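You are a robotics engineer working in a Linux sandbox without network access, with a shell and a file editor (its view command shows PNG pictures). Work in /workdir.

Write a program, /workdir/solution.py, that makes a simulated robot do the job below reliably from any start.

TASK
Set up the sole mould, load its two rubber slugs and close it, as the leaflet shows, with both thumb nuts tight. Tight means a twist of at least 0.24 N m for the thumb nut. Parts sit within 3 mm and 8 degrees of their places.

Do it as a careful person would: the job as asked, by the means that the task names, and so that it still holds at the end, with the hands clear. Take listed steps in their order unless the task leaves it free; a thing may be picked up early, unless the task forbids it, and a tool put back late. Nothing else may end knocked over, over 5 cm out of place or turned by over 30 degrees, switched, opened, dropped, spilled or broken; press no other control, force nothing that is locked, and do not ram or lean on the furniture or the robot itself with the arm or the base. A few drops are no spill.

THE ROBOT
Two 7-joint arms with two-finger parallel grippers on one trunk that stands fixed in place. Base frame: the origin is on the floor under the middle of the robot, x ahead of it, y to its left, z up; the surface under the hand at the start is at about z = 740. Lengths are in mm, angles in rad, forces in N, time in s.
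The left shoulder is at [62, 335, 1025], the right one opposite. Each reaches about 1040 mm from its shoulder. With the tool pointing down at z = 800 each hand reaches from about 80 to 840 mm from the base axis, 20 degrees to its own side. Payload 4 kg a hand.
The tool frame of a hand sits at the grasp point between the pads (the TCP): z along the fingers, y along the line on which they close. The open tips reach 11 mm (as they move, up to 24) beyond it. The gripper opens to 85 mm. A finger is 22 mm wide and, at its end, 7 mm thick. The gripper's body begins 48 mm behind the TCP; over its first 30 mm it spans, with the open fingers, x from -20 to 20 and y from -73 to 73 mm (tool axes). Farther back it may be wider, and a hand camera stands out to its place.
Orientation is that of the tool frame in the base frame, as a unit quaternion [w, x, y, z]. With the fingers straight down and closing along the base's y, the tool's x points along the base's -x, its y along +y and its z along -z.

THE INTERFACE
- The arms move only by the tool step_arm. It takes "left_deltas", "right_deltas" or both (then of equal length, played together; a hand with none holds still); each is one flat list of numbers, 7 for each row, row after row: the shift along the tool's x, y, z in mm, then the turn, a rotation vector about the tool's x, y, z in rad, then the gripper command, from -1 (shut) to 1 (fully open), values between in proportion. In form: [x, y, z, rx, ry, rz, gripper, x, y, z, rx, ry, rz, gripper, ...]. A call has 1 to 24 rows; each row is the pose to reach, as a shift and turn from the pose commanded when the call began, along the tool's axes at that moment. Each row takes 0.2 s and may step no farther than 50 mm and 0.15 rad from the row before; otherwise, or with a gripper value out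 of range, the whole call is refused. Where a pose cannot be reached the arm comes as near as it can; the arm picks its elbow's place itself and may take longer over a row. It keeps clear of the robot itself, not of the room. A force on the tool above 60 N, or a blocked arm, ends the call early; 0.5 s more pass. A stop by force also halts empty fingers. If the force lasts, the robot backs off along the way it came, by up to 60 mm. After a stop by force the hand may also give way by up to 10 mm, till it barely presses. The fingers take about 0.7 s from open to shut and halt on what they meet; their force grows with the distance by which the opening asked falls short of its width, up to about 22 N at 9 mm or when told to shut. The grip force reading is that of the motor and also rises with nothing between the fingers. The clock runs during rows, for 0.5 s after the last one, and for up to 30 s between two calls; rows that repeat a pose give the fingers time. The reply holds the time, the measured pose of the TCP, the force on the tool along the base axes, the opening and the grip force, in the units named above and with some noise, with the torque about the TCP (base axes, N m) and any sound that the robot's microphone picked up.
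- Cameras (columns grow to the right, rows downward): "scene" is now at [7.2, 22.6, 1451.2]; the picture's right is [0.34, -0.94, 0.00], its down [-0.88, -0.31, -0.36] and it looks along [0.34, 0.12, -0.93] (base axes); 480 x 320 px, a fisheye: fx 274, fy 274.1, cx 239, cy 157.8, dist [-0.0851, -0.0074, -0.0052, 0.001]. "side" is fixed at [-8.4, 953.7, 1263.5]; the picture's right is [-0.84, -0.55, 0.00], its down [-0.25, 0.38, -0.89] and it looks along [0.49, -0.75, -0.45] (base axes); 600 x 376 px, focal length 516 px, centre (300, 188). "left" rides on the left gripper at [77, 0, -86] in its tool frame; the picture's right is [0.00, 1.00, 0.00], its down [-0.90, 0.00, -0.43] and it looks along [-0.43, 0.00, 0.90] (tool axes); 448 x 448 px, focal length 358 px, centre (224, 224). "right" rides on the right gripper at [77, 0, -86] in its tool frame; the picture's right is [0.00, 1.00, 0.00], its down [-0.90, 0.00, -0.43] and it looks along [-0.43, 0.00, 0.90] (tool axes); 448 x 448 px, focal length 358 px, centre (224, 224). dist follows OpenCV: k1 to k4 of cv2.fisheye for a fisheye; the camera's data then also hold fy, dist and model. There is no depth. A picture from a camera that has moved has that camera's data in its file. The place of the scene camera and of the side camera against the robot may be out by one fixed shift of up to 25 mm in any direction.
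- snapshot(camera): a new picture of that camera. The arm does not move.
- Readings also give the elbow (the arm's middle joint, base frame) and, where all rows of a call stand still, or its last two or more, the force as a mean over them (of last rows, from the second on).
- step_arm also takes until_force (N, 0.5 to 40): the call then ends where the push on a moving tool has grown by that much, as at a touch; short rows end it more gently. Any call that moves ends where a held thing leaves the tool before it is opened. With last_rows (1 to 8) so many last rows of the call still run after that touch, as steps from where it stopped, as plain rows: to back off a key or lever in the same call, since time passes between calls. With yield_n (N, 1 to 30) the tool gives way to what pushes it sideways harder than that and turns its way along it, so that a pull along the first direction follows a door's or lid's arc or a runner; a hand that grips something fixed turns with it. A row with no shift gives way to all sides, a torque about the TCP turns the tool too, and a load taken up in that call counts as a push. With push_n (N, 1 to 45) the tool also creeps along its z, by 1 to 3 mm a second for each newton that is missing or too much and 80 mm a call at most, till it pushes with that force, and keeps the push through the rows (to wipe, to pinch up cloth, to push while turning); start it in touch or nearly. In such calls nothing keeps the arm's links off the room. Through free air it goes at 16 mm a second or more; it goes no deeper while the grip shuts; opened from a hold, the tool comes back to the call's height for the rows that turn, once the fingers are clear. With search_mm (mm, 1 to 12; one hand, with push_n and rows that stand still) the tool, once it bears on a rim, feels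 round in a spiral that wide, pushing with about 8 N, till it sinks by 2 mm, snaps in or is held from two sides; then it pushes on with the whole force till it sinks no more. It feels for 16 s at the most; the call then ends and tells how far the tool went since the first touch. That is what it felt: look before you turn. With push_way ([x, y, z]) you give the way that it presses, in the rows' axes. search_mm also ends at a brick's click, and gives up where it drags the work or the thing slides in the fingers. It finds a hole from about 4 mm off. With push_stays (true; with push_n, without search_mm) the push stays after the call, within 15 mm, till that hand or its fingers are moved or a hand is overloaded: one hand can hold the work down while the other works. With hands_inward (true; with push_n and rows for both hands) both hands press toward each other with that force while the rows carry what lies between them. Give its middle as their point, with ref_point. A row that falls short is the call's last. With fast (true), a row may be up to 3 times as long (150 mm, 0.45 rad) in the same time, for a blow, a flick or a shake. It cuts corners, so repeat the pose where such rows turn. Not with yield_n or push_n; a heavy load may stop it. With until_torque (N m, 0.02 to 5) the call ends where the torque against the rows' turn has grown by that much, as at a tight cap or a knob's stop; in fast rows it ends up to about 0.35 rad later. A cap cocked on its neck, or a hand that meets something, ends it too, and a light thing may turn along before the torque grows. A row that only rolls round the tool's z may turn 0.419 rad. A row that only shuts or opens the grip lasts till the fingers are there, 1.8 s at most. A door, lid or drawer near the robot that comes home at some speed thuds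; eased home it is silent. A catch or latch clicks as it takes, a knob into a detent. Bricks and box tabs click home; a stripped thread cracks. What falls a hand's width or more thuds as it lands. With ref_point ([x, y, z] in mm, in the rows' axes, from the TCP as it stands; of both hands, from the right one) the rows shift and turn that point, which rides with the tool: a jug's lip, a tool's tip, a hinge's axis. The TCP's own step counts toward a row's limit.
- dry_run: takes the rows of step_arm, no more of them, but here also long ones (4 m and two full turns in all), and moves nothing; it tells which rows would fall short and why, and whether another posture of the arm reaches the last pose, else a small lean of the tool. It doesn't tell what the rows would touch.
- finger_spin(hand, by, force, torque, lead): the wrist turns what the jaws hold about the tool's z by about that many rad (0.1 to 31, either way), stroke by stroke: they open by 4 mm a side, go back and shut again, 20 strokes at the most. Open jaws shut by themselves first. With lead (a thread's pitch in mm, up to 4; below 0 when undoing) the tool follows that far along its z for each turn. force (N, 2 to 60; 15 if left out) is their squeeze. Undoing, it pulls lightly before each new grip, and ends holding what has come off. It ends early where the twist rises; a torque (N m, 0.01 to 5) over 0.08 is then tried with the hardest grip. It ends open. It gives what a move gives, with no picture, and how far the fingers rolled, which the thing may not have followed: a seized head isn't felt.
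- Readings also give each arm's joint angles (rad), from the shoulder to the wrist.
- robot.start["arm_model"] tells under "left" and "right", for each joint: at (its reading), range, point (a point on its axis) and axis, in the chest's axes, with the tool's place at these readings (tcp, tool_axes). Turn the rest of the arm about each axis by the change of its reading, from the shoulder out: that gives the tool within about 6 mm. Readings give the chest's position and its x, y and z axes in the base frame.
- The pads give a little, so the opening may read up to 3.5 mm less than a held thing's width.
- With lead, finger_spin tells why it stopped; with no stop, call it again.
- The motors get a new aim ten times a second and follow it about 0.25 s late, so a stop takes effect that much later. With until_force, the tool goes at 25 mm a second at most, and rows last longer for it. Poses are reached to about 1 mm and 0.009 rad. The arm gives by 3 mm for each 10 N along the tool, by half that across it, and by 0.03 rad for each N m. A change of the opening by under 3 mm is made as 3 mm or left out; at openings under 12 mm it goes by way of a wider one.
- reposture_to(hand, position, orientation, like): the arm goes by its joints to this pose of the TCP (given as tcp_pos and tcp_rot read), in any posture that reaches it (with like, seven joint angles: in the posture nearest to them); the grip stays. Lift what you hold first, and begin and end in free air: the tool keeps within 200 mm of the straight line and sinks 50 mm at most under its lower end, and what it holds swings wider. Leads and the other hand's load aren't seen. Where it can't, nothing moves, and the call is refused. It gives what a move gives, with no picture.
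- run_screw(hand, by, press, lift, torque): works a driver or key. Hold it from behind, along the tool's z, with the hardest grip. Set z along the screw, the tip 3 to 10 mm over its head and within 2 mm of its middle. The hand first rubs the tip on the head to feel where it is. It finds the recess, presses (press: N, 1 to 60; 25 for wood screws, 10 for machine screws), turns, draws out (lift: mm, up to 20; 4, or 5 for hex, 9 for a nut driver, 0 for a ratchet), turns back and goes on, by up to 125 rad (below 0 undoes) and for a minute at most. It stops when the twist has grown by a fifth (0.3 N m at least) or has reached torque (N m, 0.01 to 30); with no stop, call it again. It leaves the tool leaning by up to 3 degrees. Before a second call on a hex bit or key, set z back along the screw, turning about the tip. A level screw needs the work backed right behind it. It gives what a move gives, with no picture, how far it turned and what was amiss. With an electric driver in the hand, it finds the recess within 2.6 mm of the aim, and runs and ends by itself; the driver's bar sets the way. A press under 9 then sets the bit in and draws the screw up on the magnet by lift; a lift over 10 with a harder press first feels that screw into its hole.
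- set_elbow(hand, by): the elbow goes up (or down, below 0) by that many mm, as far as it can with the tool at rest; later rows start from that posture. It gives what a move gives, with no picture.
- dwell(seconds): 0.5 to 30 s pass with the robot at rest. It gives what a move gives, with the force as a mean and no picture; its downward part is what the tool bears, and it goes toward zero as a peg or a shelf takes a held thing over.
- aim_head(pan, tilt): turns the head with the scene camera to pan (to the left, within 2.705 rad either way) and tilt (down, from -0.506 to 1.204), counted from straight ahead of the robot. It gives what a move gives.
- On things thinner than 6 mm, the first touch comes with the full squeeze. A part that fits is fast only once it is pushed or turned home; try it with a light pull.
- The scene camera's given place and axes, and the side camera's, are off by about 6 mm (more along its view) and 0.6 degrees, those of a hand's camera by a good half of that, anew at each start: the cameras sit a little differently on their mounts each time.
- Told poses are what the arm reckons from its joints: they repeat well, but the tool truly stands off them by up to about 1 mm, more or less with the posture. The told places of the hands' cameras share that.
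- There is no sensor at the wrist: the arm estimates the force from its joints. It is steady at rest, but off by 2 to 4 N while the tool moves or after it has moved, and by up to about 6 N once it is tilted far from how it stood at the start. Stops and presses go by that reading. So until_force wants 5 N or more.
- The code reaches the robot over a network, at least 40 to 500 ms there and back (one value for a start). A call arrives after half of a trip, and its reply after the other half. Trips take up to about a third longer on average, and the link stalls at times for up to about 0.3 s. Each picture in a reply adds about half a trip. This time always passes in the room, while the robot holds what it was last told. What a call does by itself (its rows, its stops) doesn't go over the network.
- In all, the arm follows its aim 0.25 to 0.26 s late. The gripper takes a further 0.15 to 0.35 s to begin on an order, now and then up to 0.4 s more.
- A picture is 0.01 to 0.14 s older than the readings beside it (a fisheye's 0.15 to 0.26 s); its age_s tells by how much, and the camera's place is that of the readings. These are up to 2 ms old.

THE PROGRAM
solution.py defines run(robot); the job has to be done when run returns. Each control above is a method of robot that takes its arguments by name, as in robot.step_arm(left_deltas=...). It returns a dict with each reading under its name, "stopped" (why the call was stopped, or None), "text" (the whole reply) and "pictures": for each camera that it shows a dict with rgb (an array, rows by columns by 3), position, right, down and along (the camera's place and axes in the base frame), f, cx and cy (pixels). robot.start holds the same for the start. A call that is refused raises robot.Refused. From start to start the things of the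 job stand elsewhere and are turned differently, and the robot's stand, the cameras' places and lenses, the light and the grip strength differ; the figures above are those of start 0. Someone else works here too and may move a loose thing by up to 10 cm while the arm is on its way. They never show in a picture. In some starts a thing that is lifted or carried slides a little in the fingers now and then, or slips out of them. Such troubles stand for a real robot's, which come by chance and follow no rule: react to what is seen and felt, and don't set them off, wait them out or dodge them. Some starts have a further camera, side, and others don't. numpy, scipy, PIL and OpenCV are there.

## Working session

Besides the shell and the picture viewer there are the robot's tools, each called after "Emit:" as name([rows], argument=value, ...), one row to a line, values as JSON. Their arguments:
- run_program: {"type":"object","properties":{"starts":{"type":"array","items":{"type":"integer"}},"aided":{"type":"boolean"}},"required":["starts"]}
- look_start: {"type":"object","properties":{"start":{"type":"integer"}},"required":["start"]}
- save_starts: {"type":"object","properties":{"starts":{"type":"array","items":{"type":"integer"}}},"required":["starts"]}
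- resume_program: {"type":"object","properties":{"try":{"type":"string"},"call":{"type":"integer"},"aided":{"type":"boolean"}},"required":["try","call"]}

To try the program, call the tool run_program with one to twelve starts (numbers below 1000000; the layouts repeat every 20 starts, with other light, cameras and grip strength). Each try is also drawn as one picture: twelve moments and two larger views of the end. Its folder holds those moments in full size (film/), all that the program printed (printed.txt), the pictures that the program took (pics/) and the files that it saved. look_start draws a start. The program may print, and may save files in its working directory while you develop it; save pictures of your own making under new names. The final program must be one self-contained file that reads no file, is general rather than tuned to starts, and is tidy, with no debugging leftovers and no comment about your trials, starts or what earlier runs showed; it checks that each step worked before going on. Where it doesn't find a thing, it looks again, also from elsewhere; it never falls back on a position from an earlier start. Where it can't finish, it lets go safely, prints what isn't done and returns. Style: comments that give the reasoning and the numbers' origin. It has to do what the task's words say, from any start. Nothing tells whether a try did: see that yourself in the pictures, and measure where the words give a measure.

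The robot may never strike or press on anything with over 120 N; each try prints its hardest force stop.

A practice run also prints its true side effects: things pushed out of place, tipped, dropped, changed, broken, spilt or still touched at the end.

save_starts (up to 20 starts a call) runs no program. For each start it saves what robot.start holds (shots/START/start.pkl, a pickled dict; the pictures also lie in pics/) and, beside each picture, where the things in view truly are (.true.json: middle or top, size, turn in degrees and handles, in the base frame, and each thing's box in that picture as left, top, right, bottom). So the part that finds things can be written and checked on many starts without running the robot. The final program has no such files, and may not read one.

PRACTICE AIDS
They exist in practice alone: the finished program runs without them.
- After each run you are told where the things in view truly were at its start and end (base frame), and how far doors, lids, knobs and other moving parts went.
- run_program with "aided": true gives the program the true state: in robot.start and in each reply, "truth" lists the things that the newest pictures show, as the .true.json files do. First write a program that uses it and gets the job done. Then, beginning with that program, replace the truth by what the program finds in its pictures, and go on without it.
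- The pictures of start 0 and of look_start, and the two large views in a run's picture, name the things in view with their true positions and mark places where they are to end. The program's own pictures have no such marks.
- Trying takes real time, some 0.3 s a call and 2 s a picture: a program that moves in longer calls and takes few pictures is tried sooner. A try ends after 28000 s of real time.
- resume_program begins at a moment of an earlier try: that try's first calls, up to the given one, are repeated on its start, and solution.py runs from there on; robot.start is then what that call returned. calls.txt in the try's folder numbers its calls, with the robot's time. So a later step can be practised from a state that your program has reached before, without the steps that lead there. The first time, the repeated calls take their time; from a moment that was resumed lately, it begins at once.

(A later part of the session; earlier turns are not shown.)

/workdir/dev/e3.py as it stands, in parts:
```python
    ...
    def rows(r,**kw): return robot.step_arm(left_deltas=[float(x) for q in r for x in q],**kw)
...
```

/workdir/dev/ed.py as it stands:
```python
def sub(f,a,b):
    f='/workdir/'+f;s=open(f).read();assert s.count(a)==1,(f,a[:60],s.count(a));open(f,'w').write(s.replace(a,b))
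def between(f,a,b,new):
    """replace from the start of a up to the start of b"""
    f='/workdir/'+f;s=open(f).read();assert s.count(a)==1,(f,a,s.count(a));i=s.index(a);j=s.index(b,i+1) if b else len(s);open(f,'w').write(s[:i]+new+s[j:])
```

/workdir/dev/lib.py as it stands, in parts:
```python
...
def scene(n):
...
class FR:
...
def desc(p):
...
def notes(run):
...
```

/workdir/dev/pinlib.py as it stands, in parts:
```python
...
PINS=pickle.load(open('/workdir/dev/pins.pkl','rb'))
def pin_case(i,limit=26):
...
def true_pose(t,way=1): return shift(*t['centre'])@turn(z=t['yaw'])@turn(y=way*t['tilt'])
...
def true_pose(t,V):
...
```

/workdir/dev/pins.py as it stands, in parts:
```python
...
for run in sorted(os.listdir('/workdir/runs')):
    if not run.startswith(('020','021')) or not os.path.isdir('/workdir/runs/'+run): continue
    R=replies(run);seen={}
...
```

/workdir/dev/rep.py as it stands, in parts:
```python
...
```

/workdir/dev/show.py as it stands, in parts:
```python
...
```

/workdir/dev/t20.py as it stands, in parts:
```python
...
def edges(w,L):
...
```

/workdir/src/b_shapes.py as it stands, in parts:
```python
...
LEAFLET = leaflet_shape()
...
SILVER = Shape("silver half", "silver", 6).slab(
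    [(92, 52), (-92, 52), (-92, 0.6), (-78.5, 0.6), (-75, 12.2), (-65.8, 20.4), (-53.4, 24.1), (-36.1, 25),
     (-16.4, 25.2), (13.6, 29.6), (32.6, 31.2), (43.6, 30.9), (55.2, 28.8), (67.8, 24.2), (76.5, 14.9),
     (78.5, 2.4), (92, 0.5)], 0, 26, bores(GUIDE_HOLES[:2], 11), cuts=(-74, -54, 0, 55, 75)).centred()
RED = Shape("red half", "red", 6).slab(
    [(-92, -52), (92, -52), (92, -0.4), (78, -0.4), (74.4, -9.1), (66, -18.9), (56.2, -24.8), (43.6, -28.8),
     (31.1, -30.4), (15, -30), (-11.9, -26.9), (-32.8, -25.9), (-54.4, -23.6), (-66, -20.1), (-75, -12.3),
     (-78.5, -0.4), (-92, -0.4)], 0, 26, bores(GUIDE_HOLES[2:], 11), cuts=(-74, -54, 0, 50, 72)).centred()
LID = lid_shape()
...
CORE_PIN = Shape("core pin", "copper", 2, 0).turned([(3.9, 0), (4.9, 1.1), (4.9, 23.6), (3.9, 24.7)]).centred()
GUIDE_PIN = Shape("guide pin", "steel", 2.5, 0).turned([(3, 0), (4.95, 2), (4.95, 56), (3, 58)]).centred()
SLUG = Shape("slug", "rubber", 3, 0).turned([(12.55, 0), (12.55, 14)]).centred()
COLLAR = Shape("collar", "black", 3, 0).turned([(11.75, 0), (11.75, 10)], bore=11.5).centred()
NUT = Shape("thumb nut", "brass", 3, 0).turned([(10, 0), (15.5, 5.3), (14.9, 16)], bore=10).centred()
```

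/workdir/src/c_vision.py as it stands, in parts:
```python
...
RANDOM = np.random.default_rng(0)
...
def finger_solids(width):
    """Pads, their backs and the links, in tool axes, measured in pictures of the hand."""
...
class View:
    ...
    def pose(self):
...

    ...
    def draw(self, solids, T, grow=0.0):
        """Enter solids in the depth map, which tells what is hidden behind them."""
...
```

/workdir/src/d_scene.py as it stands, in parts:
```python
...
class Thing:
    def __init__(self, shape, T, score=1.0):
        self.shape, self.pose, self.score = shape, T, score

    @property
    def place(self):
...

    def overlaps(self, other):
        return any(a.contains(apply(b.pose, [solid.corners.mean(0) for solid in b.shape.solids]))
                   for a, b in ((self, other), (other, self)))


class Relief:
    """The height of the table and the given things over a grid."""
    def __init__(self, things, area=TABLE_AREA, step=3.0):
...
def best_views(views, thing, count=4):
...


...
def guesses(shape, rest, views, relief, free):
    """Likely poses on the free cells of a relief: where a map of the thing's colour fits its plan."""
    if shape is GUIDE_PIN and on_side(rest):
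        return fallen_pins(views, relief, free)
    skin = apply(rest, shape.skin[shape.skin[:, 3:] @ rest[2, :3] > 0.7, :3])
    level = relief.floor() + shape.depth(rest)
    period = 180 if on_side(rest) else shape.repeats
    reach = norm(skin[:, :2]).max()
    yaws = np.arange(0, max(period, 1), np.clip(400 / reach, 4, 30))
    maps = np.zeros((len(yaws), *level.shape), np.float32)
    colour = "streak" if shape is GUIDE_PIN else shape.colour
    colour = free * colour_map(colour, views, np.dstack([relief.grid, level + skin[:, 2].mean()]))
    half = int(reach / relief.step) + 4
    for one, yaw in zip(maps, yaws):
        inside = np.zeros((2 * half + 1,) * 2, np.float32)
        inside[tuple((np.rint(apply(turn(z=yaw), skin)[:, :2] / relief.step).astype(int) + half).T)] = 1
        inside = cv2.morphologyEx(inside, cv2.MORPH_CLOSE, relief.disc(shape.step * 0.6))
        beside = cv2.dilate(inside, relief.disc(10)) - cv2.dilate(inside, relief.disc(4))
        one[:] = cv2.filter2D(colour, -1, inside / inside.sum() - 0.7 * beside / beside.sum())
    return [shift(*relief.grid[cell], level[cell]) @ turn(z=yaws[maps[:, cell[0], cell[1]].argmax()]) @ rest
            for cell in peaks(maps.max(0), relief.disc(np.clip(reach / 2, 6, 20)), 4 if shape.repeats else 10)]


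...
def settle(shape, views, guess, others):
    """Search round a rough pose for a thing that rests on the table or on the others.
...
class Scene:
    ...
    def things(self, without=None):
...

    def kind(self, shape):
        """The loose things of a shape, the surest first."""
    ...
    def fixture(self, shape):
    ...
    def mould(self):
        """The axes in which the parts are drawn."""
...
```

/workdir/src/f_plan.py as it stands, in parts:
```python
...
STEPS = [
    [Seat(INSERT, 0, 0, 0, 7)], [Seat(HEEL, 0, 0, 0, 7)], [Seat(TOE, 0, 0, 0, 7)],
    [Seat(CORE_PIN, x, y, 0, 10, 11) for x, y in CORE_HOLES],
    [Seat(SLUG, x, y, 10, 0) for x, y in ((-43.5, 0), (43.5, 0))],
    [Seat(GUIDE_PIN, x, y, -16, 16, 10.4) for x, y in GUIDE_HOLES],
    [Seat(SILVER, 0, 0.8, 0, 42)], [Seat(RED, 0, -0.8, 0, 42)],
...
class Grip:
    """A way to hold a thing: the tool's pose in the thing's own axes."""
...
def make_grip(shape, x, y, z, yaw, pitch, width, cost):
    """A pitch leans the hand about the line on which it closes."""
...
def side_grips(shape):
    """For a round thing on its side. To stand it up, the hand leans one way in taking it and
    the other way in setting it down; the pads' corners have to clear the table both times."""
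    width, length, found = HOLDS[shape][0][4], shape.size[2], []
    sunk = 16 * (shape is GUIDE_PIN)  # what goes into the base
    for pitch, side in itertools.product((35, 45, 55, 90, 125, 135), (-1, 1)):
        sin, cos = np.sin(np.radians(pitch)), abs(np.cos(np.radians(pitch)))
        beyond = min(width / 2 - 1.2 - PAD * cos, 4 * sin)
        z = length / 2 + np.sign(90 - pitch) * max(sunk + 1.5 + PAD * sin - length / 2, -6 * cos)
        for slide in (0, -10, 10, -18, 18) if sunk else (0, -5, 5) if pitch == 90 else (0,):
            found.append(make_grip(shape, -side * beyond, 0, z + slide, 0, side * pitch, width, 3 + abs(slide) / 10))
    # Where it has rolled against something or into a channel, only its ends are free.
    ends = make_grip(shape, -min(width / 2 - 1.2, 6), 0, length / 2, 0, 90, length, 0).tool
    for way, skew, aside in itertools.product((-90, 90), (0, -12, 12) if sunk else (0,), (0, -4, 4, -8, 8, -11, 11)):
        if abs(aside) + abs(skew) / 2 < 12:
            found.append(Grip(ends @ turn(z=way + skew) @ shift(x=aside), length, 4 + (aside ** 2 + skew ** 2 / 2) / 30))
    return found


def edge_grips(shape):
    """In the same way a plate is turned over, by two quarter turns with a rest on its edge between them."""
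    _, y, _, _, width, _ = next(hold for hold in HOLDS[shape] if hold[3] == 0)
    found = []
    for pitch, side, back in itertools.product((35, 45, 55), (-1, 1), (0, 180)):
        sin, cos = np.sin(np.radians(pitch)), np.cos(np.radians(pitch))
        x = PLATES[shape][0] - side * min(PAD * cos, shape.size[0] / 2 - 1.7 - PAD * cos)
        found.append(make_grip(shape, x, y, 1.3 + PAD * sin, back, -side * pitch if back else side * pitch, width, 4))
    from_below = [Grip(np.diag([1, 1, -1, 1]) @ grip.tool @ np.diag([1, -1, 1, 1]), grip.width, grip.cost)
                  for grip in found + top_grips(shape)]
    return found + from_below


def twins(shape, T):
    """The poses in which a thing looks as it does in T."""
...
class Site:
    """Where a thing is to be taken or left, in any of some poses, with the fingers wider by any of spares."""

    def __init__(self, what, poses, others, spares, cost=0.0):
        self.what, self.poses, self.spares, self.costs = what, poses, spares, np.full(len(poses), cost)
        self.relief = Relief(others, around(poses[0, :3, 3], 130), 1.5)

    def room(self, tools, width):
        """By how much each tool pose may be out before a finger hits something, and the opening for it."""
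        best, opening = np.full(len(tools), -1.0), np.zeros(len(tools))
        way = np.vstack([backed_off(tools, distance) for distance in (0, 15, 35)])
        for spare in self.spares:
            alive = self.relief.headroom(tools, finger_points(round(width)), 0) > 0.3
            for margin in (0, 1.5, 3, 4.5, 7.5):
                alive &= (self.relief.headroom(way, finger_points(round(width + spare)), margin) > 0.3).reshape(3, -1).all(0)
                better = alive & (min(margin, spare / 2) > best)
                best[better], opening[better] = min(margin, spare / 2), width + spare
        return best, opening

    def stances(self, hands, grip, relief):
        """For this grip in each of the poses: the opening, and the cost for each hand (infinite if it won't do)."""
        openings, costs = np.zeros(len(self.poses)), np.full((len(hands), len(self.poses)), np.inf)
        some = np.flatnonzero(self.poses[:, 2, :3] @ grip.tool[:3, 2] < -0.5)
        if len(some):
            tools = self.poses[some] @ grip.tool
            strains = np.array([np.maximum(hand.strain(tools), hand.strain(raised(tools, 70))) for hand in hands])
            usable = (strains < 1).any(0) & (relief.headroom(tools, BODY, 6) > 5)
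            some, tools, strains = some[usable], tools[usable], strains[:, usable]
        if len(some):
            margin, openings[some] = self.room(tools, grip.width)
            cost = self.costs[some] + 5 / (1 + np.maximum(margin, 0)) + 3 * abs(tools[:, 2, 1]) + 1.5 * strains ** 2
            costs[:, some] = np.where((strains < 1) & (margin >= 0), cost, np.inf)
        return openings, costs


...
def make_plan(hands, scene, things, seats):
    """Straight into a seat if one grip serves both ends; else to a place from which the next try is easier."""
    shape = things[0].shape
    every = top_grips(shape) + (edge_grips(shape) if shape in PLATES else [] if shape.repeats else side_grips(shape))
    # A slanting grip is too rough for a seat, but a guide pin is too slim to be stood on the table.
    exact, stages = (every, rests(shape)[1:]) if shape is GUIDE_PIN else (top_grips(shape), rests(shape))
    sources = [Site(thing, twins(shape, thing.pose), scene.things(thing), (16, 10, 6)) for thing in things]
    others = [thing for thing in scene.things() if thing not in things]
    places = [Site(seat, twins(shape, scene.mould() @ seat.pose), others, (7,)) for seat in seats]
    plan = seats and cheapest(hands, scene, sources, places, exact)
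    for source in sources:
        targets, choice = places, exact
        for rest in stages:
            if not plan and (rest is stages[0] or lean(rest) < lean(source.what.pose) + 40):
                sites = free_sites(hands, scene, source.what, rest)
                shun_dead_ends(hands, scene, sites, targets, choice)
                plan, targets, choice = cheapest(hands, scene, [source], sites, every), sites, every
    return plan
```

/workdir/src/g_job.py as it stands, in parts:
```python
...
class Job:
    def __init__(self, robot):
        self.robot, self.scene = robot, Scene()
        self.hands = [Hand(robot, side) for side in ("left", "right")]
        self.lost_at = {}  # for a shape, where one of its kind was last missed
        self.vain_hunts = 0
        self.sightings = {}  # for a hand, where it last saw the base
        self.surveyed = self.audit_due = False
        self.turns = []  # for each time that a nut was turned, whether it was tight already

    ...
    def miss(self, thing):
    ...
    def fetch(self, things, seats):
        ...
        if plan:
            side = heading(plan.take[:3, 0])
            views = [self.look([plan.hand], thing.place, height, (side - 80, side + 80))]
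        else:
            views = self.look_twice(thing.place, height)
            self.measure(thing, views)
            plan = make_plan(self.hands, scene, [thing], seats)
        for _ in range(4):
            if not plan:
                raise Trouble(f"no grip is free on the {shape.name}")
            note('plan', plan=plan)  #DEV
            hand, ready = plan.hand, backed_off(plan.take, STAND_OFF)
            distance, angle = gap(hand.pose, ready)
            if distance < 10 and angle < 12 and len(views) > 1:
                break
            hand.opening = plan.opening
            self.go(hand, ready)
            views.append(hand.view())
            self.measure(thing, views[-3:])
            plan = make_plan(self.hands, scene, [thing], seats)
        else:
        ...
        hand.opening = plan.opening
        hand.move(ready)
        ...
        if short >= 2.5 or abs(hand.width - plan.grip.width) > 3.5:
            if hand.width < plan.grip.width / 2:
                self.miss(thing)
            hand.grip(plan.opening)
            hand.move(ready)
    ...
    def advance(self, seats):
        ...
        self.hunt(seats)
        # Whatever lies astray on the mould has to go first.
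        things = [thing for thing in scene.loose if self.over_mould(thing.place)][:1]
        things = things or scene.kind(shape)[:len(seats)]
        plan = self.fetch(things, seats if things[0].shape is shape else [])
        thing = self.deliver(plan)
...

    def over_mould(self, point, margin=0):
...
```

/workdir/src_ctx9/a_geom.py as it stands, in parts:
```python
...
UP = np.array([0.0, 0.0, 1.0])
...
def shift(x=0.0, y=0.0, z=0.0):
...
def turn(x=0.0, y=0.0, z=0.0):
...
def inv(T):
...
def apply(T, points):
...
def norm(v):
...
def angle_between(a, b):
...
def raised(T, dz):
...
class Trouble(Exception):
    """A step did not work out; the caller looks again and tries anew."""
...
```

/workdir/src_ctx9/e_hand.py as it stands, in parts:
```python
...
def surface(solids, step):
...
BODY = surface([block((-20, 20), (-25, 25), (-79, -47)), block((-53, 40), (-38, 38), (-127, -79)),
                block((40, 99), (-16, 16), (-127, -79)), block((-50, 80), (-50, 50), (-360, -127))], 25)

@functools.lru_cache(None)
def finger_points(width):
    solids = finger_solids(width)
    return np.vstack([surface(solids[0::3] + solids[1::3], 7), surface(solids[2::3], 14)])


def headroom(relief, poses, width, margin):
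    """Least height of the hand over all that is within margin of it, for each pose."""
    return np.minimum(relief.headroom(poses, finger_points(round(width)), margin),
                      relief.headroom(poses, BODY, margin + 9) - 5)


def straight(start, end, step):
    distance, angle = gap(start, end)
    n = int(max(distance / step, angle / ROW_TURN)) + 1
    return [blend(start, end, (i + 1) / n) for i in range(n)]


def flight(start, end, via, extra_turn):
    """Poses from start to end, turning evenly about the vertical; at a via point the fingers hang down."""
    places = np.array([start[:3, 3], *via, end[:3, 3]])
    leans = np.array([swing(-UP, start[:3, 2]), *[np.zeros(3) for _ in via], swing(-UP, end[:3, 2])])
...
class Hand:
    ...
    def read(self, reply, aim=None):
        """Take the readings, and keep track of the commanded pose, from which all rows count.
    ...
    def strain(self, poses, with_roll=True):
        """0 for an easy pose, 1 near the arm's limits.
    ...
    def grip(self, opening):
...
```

```bash
cd /workdir; python3 dev/rep.py 022_start218 238 244 | cut -c1-170; python3 dev/show.py 022_start218 246:load -s 448; sed -n 1,12p dev/slides.py | cut -c1-250;  python3 dev/slides.py '02[012]_*' | tail -30 | cut -c1-150
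```

```text
238 step l 2  [ 524.8 -101.9  845.7] z [-0.  0. -1.] x [-0.25 -0.97 -0.  ] F [-0.3  0.  -1.5] M [ 0.03 -0.05 -0.13] w 25.9  []
239 step l 17 7 [ 524.9 -101.4  804.9] z [-0.  0. -1.] x [-0.24 -0.97  0.  ] F [ 1.1  1.  -2.4] M [-0.16  0.19 -0.01] w 25.9  []
240 step l 1  [ 525.5 -101.2  804.8] z [-0.  0. -1.] x [-0.24 -0.97 -0.  ] F [ 1.3  0.2 -2.1] M [-0.01  0.18 -0.03] w 10.1  []
241 step l 6  [ 524.8 -102.   825.2] z [-0.  0. -1.] x [-0.24 -0.97  0.  ] F [ 1.  -0.6 -2.3] M [ 0.08  0.07 -0.14] w 9.7  []
242 step l 13  [481.4 147.3 837.2] z [ 0.01  0.   -1.  ] x [-0.26 -0.97 -0.  ] F [-0.7  0.3  7.8] M [ 0.03  0.   -0.28] w 9.7  []
243 step l 2  [481.5 146.9 837.2] z [ 0.01  0.   -1.  ] x [-0.26 -0.97 -0.  ] F [-0.6  1.2  9.7] M [ 0.06 -0.01 -0.28] w 9.7  []
244 step l 2  [480.9 146.  836.5] z [ 0.01 -0.   -1.  ] x [-0.26 -0.97 -0.  ] F [ 0.1  2.2 16.7] M [ 0.02 -0.11 -0.24] w 9.7  []
import re,sys,glob
for r in sorted(glob.glob('/workdir/runs/'+sys.argv[1])):
    first=False;o=[]
    for l in open(r+'/log.txt'):
        if ' grasp ' in l: first=True
        elif ' load ' in l and first:
            first=False
            off=[float(x) for x in re.search(r'off=\[([^]]*)\]',l).group(1).split()]
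            if max(abs(off[0]),abs(off[2]))>1.6 or abs(off[4])>2.2: o.append(l.split()[0]+' '+l.split()[3]+' '+str([off[0],off[2],off[4]]))
    print(r[-11:],'; '.join(o))
20_start100 
20_start101 
20_start102 75 size [-0.14, 2.2, 0.03]
20_start104 
20_start105 
20_start107 
20_start114 282 slug [-1.5, 2.8, -2.7]; 308 slug [-0.37, -0.27, 3.5]
20_start115 
20_start116 
20_start117 
20_start119 
020_start93 
21_start200 
21_start201 170 toe [-0.09, 1.4, -5.8]
21_start203 
21_start206 
21_start209 206 toe [0.36, 2.3, -7.8]
21_start212 
21_start215 
21_start218 184 toe [0.17, 1.2, -3.3]
22_start200 
22_start201 
22_start203 
22_start206 
22_start209 106 size [-0.31, -0.19, -10.8]; 203 heel [0.39, 1.9, 3.2]; 404 guide [0.15, 0.51, 5.5]
22_start212 103 size [-1.1, 2.9, -0.62]
22_start215 404 guide [1.4, 0.46, -7.0]
22_start218 173 toe [0.71, 1.2, -3.2]; 246 guide [6.1, 4.3, 1.9]
```

View /workdir/dev/o.png

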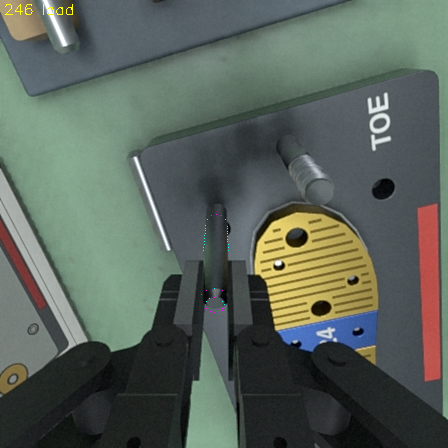

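```bash
cd /workdir; python3 - <<'E'
exec(open('/workdir/dev/ed.py').read())
between('src/e_hand.py','@functools.lru_cache(None)','def straight','''@functools.lru_cache(None)
def finger_points(width):
    solids = finger_solids(width)
    return surface(solids[0::3] + solids[1::3], 7), surface(solids[2::3], 14)


def finger_room(relief, poses, width, margin):
    """Least height of the fingers over all that is within margin of them, for each pose.

    The points on the links are so far apart that a stud would fit between them, so these get more.
    """
    pads, links = finger_points(round(width))
    return np.minimum(relief.headroom(poses, pads, margin), relief.headroom(poses, links, margin + 4.5))


def headroom(relief, poses, width, margin):
    """The same for the whole hand."""
    return np.minimum(finger_room(relief, poses, width, margin), relief.headroom(poses, BODY, margin + 9) - 5)


''')
sub('src/f_plan.py','self.relief.headroom(tools, finger_points(round(width)), 0) > 0.3','finger_room(self.relief, tools, width, 0) > 0.3')
sub('src/f_plan.py','(self.relief.headroom(way, finger_points(round(width + spare)), margin) > 0.3)','(finger_room(self.relief, way, width + spare, margin) > 0.3)')
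sub('src/d_scene.py','    reach = norm(skin[:, :2]).max()\n','    reach = max(norm(skin[:, :2]).max(), 1)\n')
E
grep -n "finger_points" src/*.py | cut -c1-120
cat > dev/t59.py <<'E'
exec(open('/workdir/dev/lib.py').read())
# the scene at a note, and the plan for the thing measured there
def case(run,call):
    N=notes(run);n=[x for x in N if x.call==call and x.tag=='measure'][-1];sc=n.scene
    seats=[s for st in STEPS for s in st];F={}
    for t in sc.fitted.values():
        s=min((s for s in seats if s.shape is t.shape),key=lambda s:norm((sc.mould()@s.pose)[:3,3]-t.place));F[s]=t
    sc.fitted=F;t=min(sc.kind(n.thing.shape),key=lambda t:norm(t.place-n.thing.place));t.pose=n.thing.pose
    return sc,t,[s for s in seats if s.shape is t.shape and s not in F]
CASES=[(200,291),(203,332),(218,380),(201,328),(206,343),(209,419),(212,347),(218,437)]
if __name__=='__main__' and 'case_only' not in globals():
  r=FR();H=[Hand(r,s) for s in('left','right')]
  for s,c in CASES:
    sc,t,seats=case(f'022_start{s}',c);t0=time.time();p=make_plan(H,sc,[t],seats);o=f'{s} {c} {p and desc(p)} {time.time()-t0:.1f}s '
    if p: o+=f'z{p.take[:3,2].round(2)} w{p.grip.width:.0f} in-hand{inv(p.grip.tool)[:3,3].round()}'
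    print(o)
E
python3 dev/t59.py
```

```text
src/e_hand.py:26:def finger_points(width):
src/e_hand.py:36:    pads, links = finger_points(round(width))
200 291 r9p55o6 0.8s z[ 0.29 -0.49 -0.82] w10 in-hand[-4.  0. 25.]
203 332 r8p55 0.6s z[-0.06  0.83 -0.55] w10 in-hand[-4.  0. 25.]
218 380 r6p45 0.5s z[-0.   -0.71 -0.71] w10 in-hand[ 5.  0. 25.]
201 328 None 2.4s 
206 343 None 2.4s 
209 419 None 2.7s 
212 347 None 2.2s 
218 437 None 2.4s 
```

```bash
cd /workdir; cat > dev/t60.py <<'E'
case_only=1;exec(open('/workdir/dev/t59.py').read())
r=FR();H=[Hand(r,s) for s in('left','right')]
for s,c in CASES[3:]:
    sc,t,seats=case(f'022_start{s}',c);site=Site(t,twins(t.shape,t.pose),sc.things(t),(16,10,6));R=Relief(sc.things());rows=[]
    for g in side_grips(t.shape):
        if g.width<50: continue
        tools=site.poses@g.tool;tools=tools[tools[:,2,2]<-.5]
        st=np.min([np.maximum(h.strain(tools),h.strain(raised(tools,70))) for h in H],0);b=R.headroom(tools,BODY,6)
        pads,links=finger_points(round(g.width+6));p=site.relief.headroom(tools,pads,0);l=site.relief.headroom(tools,links,4.5);m=site.room(tools,g.width)[0]
        for k in range(len(tools)): rows.append((min(p[k]-.3,l[k]-.3,b[k]-5,(1-st[k])*10),angle_between(-tools[k,:3,2],UP),tools[k,0,0],g.cost,st[k],b[k],p[k],l[k],m[k]))
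    rows.sort(reverse=True);print(s,'worst lean camx cost strain body pads links margin');print(np.array(rows[:4]).round(1))
E
python3 dev/t60.py
```

```text
201 worst lean camx cost strain body pads links margin
[[-1.4 15.   1.   4.5  0.6 10.  -1.1 34.1 -1. ]
 [-1.4 15.   1.   4.5  0.6 10.  -1.1 34.1 -1. ]
 [-1.9 45.   0.7  4.5  0.3  5.9 -1.6 22.1 -1. ]
 [-1.9 45.   0.7  4.5  0.3  5.9 -1.6 22.1 -1. ]]
206 worst lean camx cost strain body pads links margin
[[-15.5  15.    0.1   6.9   0.   13.9 -15.2  13.9  -1. ]
 [-15.5  15.   -0.1   6.9  -0.   17.2 -15.2  13.9  -1. ]
 [-15.5  15.    0.1   6.9   0.   13.9 -15.2  13.9  -1. ]
 [-15.5  15.   -0.1   6.9  -0.   17.2 -15.2  13.9  -1. ]]
209 worst lean camx cost strain body pads links margin
[[ 0.8 15.   1.   8.   0.1 24.8  1.1 14.  -1. ]
 [ 0.8 15.   1.   8.   0.1 24.8  1.1 14.  -1. ]
 [ 0.7 15.   1.   6.1  0.1 13.4  1.  13.2 -1. ]
 [ 0.7 15.   1.   6.1  0.1 13.4  1.  13.2 -1. ]]
212 worst lean camx cost strain body pads links margin
[[-2.1  0.  -1.   6.9  1.2 18.3  2.7 23.5  1.5]
 [-2.1  0.  -1.   6.9  1.2 18.3  2.7 23.5  1.5]
 [-2.5 15.  -1.   6.4  1.  51.2 -2.2 32.6 -1. ]
 [-2.5 15.  -1.   6.4  1.  51.2 -2.2 32.6 -1. ]]
218 worst lean camx cost strain body pads links margin
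[[-1.6 30.   0.8  8.   0.4 41.8 -1.3 20.4 -1. ]
 [-1.6 30.  -0.8  8.   0.6 41.8 -1.3 20.4 -1. ]
 [-1.6 30.   0.8  8.   0.4 41.8 -1.3 20.4 -1. ]
 [-1.6 30.  -0.8  8.   0.6 41.8 -1.3 20.4 -1. ]]
```

```bash
cd /workdir; python3 - <<'E'
exec(open('/workdir/dev/ed.py').read())
between('src/f_plan.py','    # Where it has rolled against something or into a channel','def edge_grips','''    # Where it has rolled against something or into a channel, only its ends are free. The pads
    # may then be off its middle and askew, as long as they still get on to both end faces.
    for beyond, aside, skew in itertools.product((min(width / 2 - 1.2, 6), 2, 0.5), (0, -4, 4, -7, 7, -9.5, 9.5),
                                                 (0, -10, 10, -18, 18) if sunk else (0,)):
        if abs(aside) + 0.4 * abs(skew) < 11.5:
            ends = make_grip(shape, -beyond, 0, length / 2, 0, 90, length, 0).tool
            found += [Grip(ends @ turn(z=way + skew) @ shift(x=aside), length, 4 + (aside ** 2 + skew ** 2 / 5) / 30 + 1 / beyond)
                      for way in ((-90, 90) if shape is NUT else (90,))]
    return found


''')
sub('dev/pins.py',"('020','021')","('020','021','022')")
E
python3 dev/t59.py; python3 dev/pins.py
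cat > dev/t61.py <<'E'
exec(open('/workdir/dev/pinlib.py').read())
r=FR();H=[Hand(r,s) for s in('left','right')];o=[]
for i in range(len(PINS)):
    sc,V,t=pin_case(i,14);T=true_pose(t,V);th=Thing(GUIDE_PIN,T)
    sc.loose=[x for x in sc.loose if not(x.shape is GUIDE_PIN and norm(x.place-th.place)<20)]
    sc.draw(V,sc.things());f=settle(GUIDE_PIN,best_views(V,th,3),T,sc.things());sc.loose.append(f)
    seats=[s for s in STEPS[5] if all(norm((sc.mould()@s.pose)[:3,3]-x.place)>5 for x in sc.fitted.values())]
    p=make_plan(H,sc,[f],seats);o.append(f'{i}:{f.score:.2f} {p and desc(p)+("E" if p.grip.width>50 else "")}')
print(', '.join(o))
E
python3 dev/t61.py
```

```text
200 291 r9p55o6 1.0s z[ 0.29 -0.49 -0.82] w10 in-hand[-4.  0. 25.]
203 332 r8p55 0.9s z[-0.06  0.83 -0.55] w10 in-hand[-4.  0. 25.]
218 380 r6p45 0.5s z[-0.   -0.71 -0.71] w10 in-hand[ 5.  0. 25.]
201 328 l*10p90 2.6s z[ 0.26 -0.03 -0.97] w58 in-hand[ 4.  0. 19.]
206 343 None 2.8s 
209 419 l*11p90o6 3.9s z[ 0. -0. -1.] w58 in-hand[-4.  0. 19.]
212 347 None 2.5s 
218 437 r*10p90 3.5s z[ 0. -0. -1.] w58 in-hand[ 0.  0. 16.]
53
0:0.88 l7p55o10, 1:0.80 l6p135o10, 2:0.54 r6p135, 3:0.64 l6p125, 4:0.83 r6p125, 5:0.84 r6p55, 6:0.95 l*9p90E, 7:0.91 l7p55o10, 8:0.84 l8p125, 9:0.77 r8p55, 10:0.93 r7p45o10, 11:0.83 l*7p90E, 12:0.78 l6p125, 13:0.72 l6p125, 14:0.64 l6p135, 15:0.92 l8p125, 16:0.93 l*8p90E, 17:0.79 r8p125, 18:0.80 r6p45, 19:0.91 r7p45, 20:0.81 l9p45o6, 21:0.76 None, 22:0.70 r9p55, 23:0.85 r*9p90E, 24:0.89 r7p45o6, 25:0.88 l7p125o10, 26:0.65 r9p55o6, 27:0.87 r6p55, 28:0.86 r*9p90E, 29:0.78 r6p135, 30:0.78 r6p45, 31:0.88 r6p55, 32:0.81 r7p55, 33:0.78 l7p55, 34:0.90 r6p125o10, 35:0.70 None, 36:0.77 r*13p90E, 37:0.73 r7p55, 38:0.88 r*10p90o6E, 39:0.56 r8p55, 40:0.83 l6p45o10, 41:0.85 l6p135o10, 42:0.74 r*10p90E,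 43:0.68 l*10p90E, 44:0.69 r6p135, 45:0.90 r6p125, 46:0.74 l6p55, 47:0.71 l7p55, 48:0.73 l*10p90E, 49:0.79 l6p55, 50:0.55 r2, 51:0.82 r6p55, 52:0.75 r*11p90E
```

```bash
cd /workdir; sed -i 's/for s,c in CASES\[3:\]/for s,c in CASES[6:7]/; s/rows\[:4\]/rows[:14]/; s/p=site.relief.headroom(tools,pads,0)/p=np.minimum(site.relief.headroom(tools,pads,0),site.relief.headroom(tools,finger_points(58)[0],0))/' dev/t60.py; python3 dev/t60.py; cat > dev/t62.py <<'E'
case_only=1;exec(open('/workdir/dev/t59.py').read())
sc,t,seats=case('022_start212',347);L=sc.fixture(LEAFLET);print(apply(inv(L.pose@pose(-LEAFLET.origin)),apply(t.pose,[(0,0,-29),(0,0,29)])),L.pose[:3,:3])
E
python3 dev/t62.py
```

```text
212 worst lean camx cost strain body pads links margin
[[-0.2 15.   1.   6.7 -0.   5.7  0.1 36.1 -1. ]
 [-0.2 15.  -1.   6.7  1.  54.3  0.1 36.1 -1. ]
 [-0.4 15.   0.9  7.6  0.1 14.7 -0.1 19.4 -1. ]
 [-0.4 15.  -0.9  7.6  0.9 39.7 -0.1 19.4 -1. ]
 [-0.6 45.   0.7  6.5  0.3  8.2 -0.3  3.4 -1. ]
 [-0.6  0.  -1.   8.7  1.1 16.7 -0.2 13.9 -1. ]
 [-1.1 15.   0.9  9.   0.1 19.2 -0.8 18.8 -1. ]
 [-1.1 15.  -0.9  9.   0.9 39.1 -0.8 18.8 -1. ]
 [-1.2 15.   1.   7.2  0.  10.6 -0.9 35.1 -1. ]
 [-1.2 15.  -1.   7.2  0.9 53.3 -0.9 35.1 -1. ]
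 [-1.8 15.   1.   5.2 -0.   3.5 -1.5 34.7 -1. ]
 [-1.8 15.  -1.   5.2  1.  52.9 -1.5 34.7 -1. ]
 [-1.8 45.   0.7  7.6  0.3 17.7 -1.5  5.6 -1. ]
 [-1.9 15.   0.9  6.1  0.1 13.2 -1.6 18.  -1. ]]
[[160.72 -15.12   4.9 ]
 [103.64  -4.85   4.92]] [[-0.06  1.    0.  ]
 [-1.   -0.06  0.  ]
 [ 0.   -0.    1.  ]]
```

```bash
cd /workdir; python3 - <<'E'
exec(open('/workdir/dev/ed.py').read())
between('src/f_plan.py','    for beyond, aside, skew in itertools','def edge_grips','''    deepest = min(width / 2 - 1.2, 6)
    for beyond, aside, skew in itertools.product((deepest, 2, 0.5, -0.6), (0, -4, 4, -7, 7, -9.5, 9.5),
                                                 (0, -10, 10, -18, 18) if sunk else (0,)):
        if abs(aside) + 0.4 * abs(skew) < 11.5:
            ends = make_grip(shape, -beyond, 0, length / 2, 0, 90, length, 0).tool
            cost = 4 + aside ** 2 / 30 + skew ** 2 / 150 + (deepest - beyond) ** 2 / 5
            found += [Grip(ends @ turn(z=way + skew) @ shift(x=aside), length, cost)
                      for way in ((-90, 90) if shape is NUT else (90,))]
    return found


''')
sub('src/d_scene.py','''        self.shape, self.pose, self.score = shape, T, score
''','''        self.shape, self.pose, self.score = shape, T, score
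        self.balked = []  # tool poses in which the fingers have failed to get round it
''')
sub('src/d_scene.py','''    def overlaps(self, other):''','''    def distance(self, other):
        return norm(apply(self.pose, self.shape.edges[:, None, :3]) - apply(other.pose, other.shape.edges[:, :3])).min()

    def overlaps(self, other):''')
sub('src/f_plan.py','''    def __init__(self, what, poses, others, spares, cost=0.0):
        self.what, self.poses, self.spares, self.costs = what, poses, spares, np.full(len(poses), cost)
''','''    def __init__(self, what, poses, others, spares, cost=0.0, balked=()):
        self.what, self.poses, self.spares, self.balked = what, poses, spares, balked
        self.costs = np.full(len(poses), cost)
''')
sub('src/f_plan.py','''            costs[:, some] = np.where(''','''            for T in self.balked:
                cost += 3 * ((tools[:, :3, 2] @ T[:3, 2] > 0.96) & (abs(tools[:, :3, 1] @ T[:3, 1]) > 0.9))
            costs[:, some] = np.where(''')
sub('src/f_plan.py','scene.things(thing), (16, 10, 6)) for thing in things]','scene.things(thing), (16, 10, 6), 0.0, thing.balked) for thing in things]')
sub('src/g_job.py','''            if not plan:
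                raise Trouble(f"no grip is free on the {shape.name}")
''','''            if not plan:
                near = [other for other in scene.loose if other is not thing and other.distance(thing) < 30]
                self.hindrance = min(near, key=lambda other: other.distance(thing) + 20 * RANDOM.random(), default=None)
                raise Trouble(f"no grip is free on the {shape.name}")
''')
sub('src/g_job.py','''            if hand.width < plan.grip.width / 2:
                self.miss(thing)
''','''            thing.balked.append(plan.take)
            if hand.width < plan.grip.width / 2:
                self.miss(thing)
''')
sub('src/g_job.py','''        # Whatever lies astray on the mould has to go first.
        things = [thing for thing in scene.loose if self.over_mould(thing.place)][:1]
        things = things or scene.kind(shape)[:len(seats)]
''','''        # Whatever keeps the fingers from a part, or lies astray on the mould, has to go first.
        things = [thing for thing in scene.loose if thing is self.hindrance]
        things += [thing for thing in scene.loose if self.over_mould(thing.place)]
        things, self.hindrance = things[:1] or scene.kind(shape)[:len(seats)], None
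''')
sub('src/g_job.py','''        self.vain_hunts = 0
''','''        self.vain_hunts, self.hindrance = 0, None
''')
E
python3 dev/t59.py
cat > dev/mode_l.py <<'E'
ODDS={CORE_PIN:(.2,1),SLUG:(.3,1),SILVER:(.45,1),RED:(.45,1),LID:(.45,1),COLLAR:(.4,1),NUT:(.4,1)}
E
sh dev/mk.sh dev/tail.py dev/inject.py dev/mode_l.py; python3 dev/replay.py 022_start203 3
```

```text
200 291 r9p55o6 1.0s z[ 0.29 -0.49 -0.82] w10 in-hand[-4.  0. 25.]
203 332 r8p55 1.0s z[-0.06  0.83 -0.55] w10 in-hand[-4.  0. 25.]
218 380 r6p45 0.5s z[-0.   -0.71 -0.71] w10 in-hand[ 5.  0. 25.]
201 328 l*11p90 3.0s z[ 0.26 -0.03 -0.97] w58 in-hand[ 4.  0. 19.]
206 343 None 3.2s 
209 419 l*11p90o6 4.3s z[ 0. -0. -1.] w58 in-hand[-4.  0. 19.]
212 347 r*12p90 2.8s z[ 0.69 -0.16 -0.71] w58 in-hand[-4. -0. 20.]
218 437 r*10p90 3.3s z[ 0. -0. -1.] w58 in-hand[ 0.  0. 16.]
179 406s mould base s0.87 n=157 off=[0.09 0.2 -0.09 0.14]
179 406s seated toe plate s0.89 tru[-0.3 -0.2 -0.14]t0 off=[-0.09 0.41 -0.04] turn=[0.53 -0.03 -0.32] ratings=[0.89 0.94]
181 412s END real=37.8 cpu=37.9
the heel plate left the fingers; trying again
diverges at 182/430 step_arm
```

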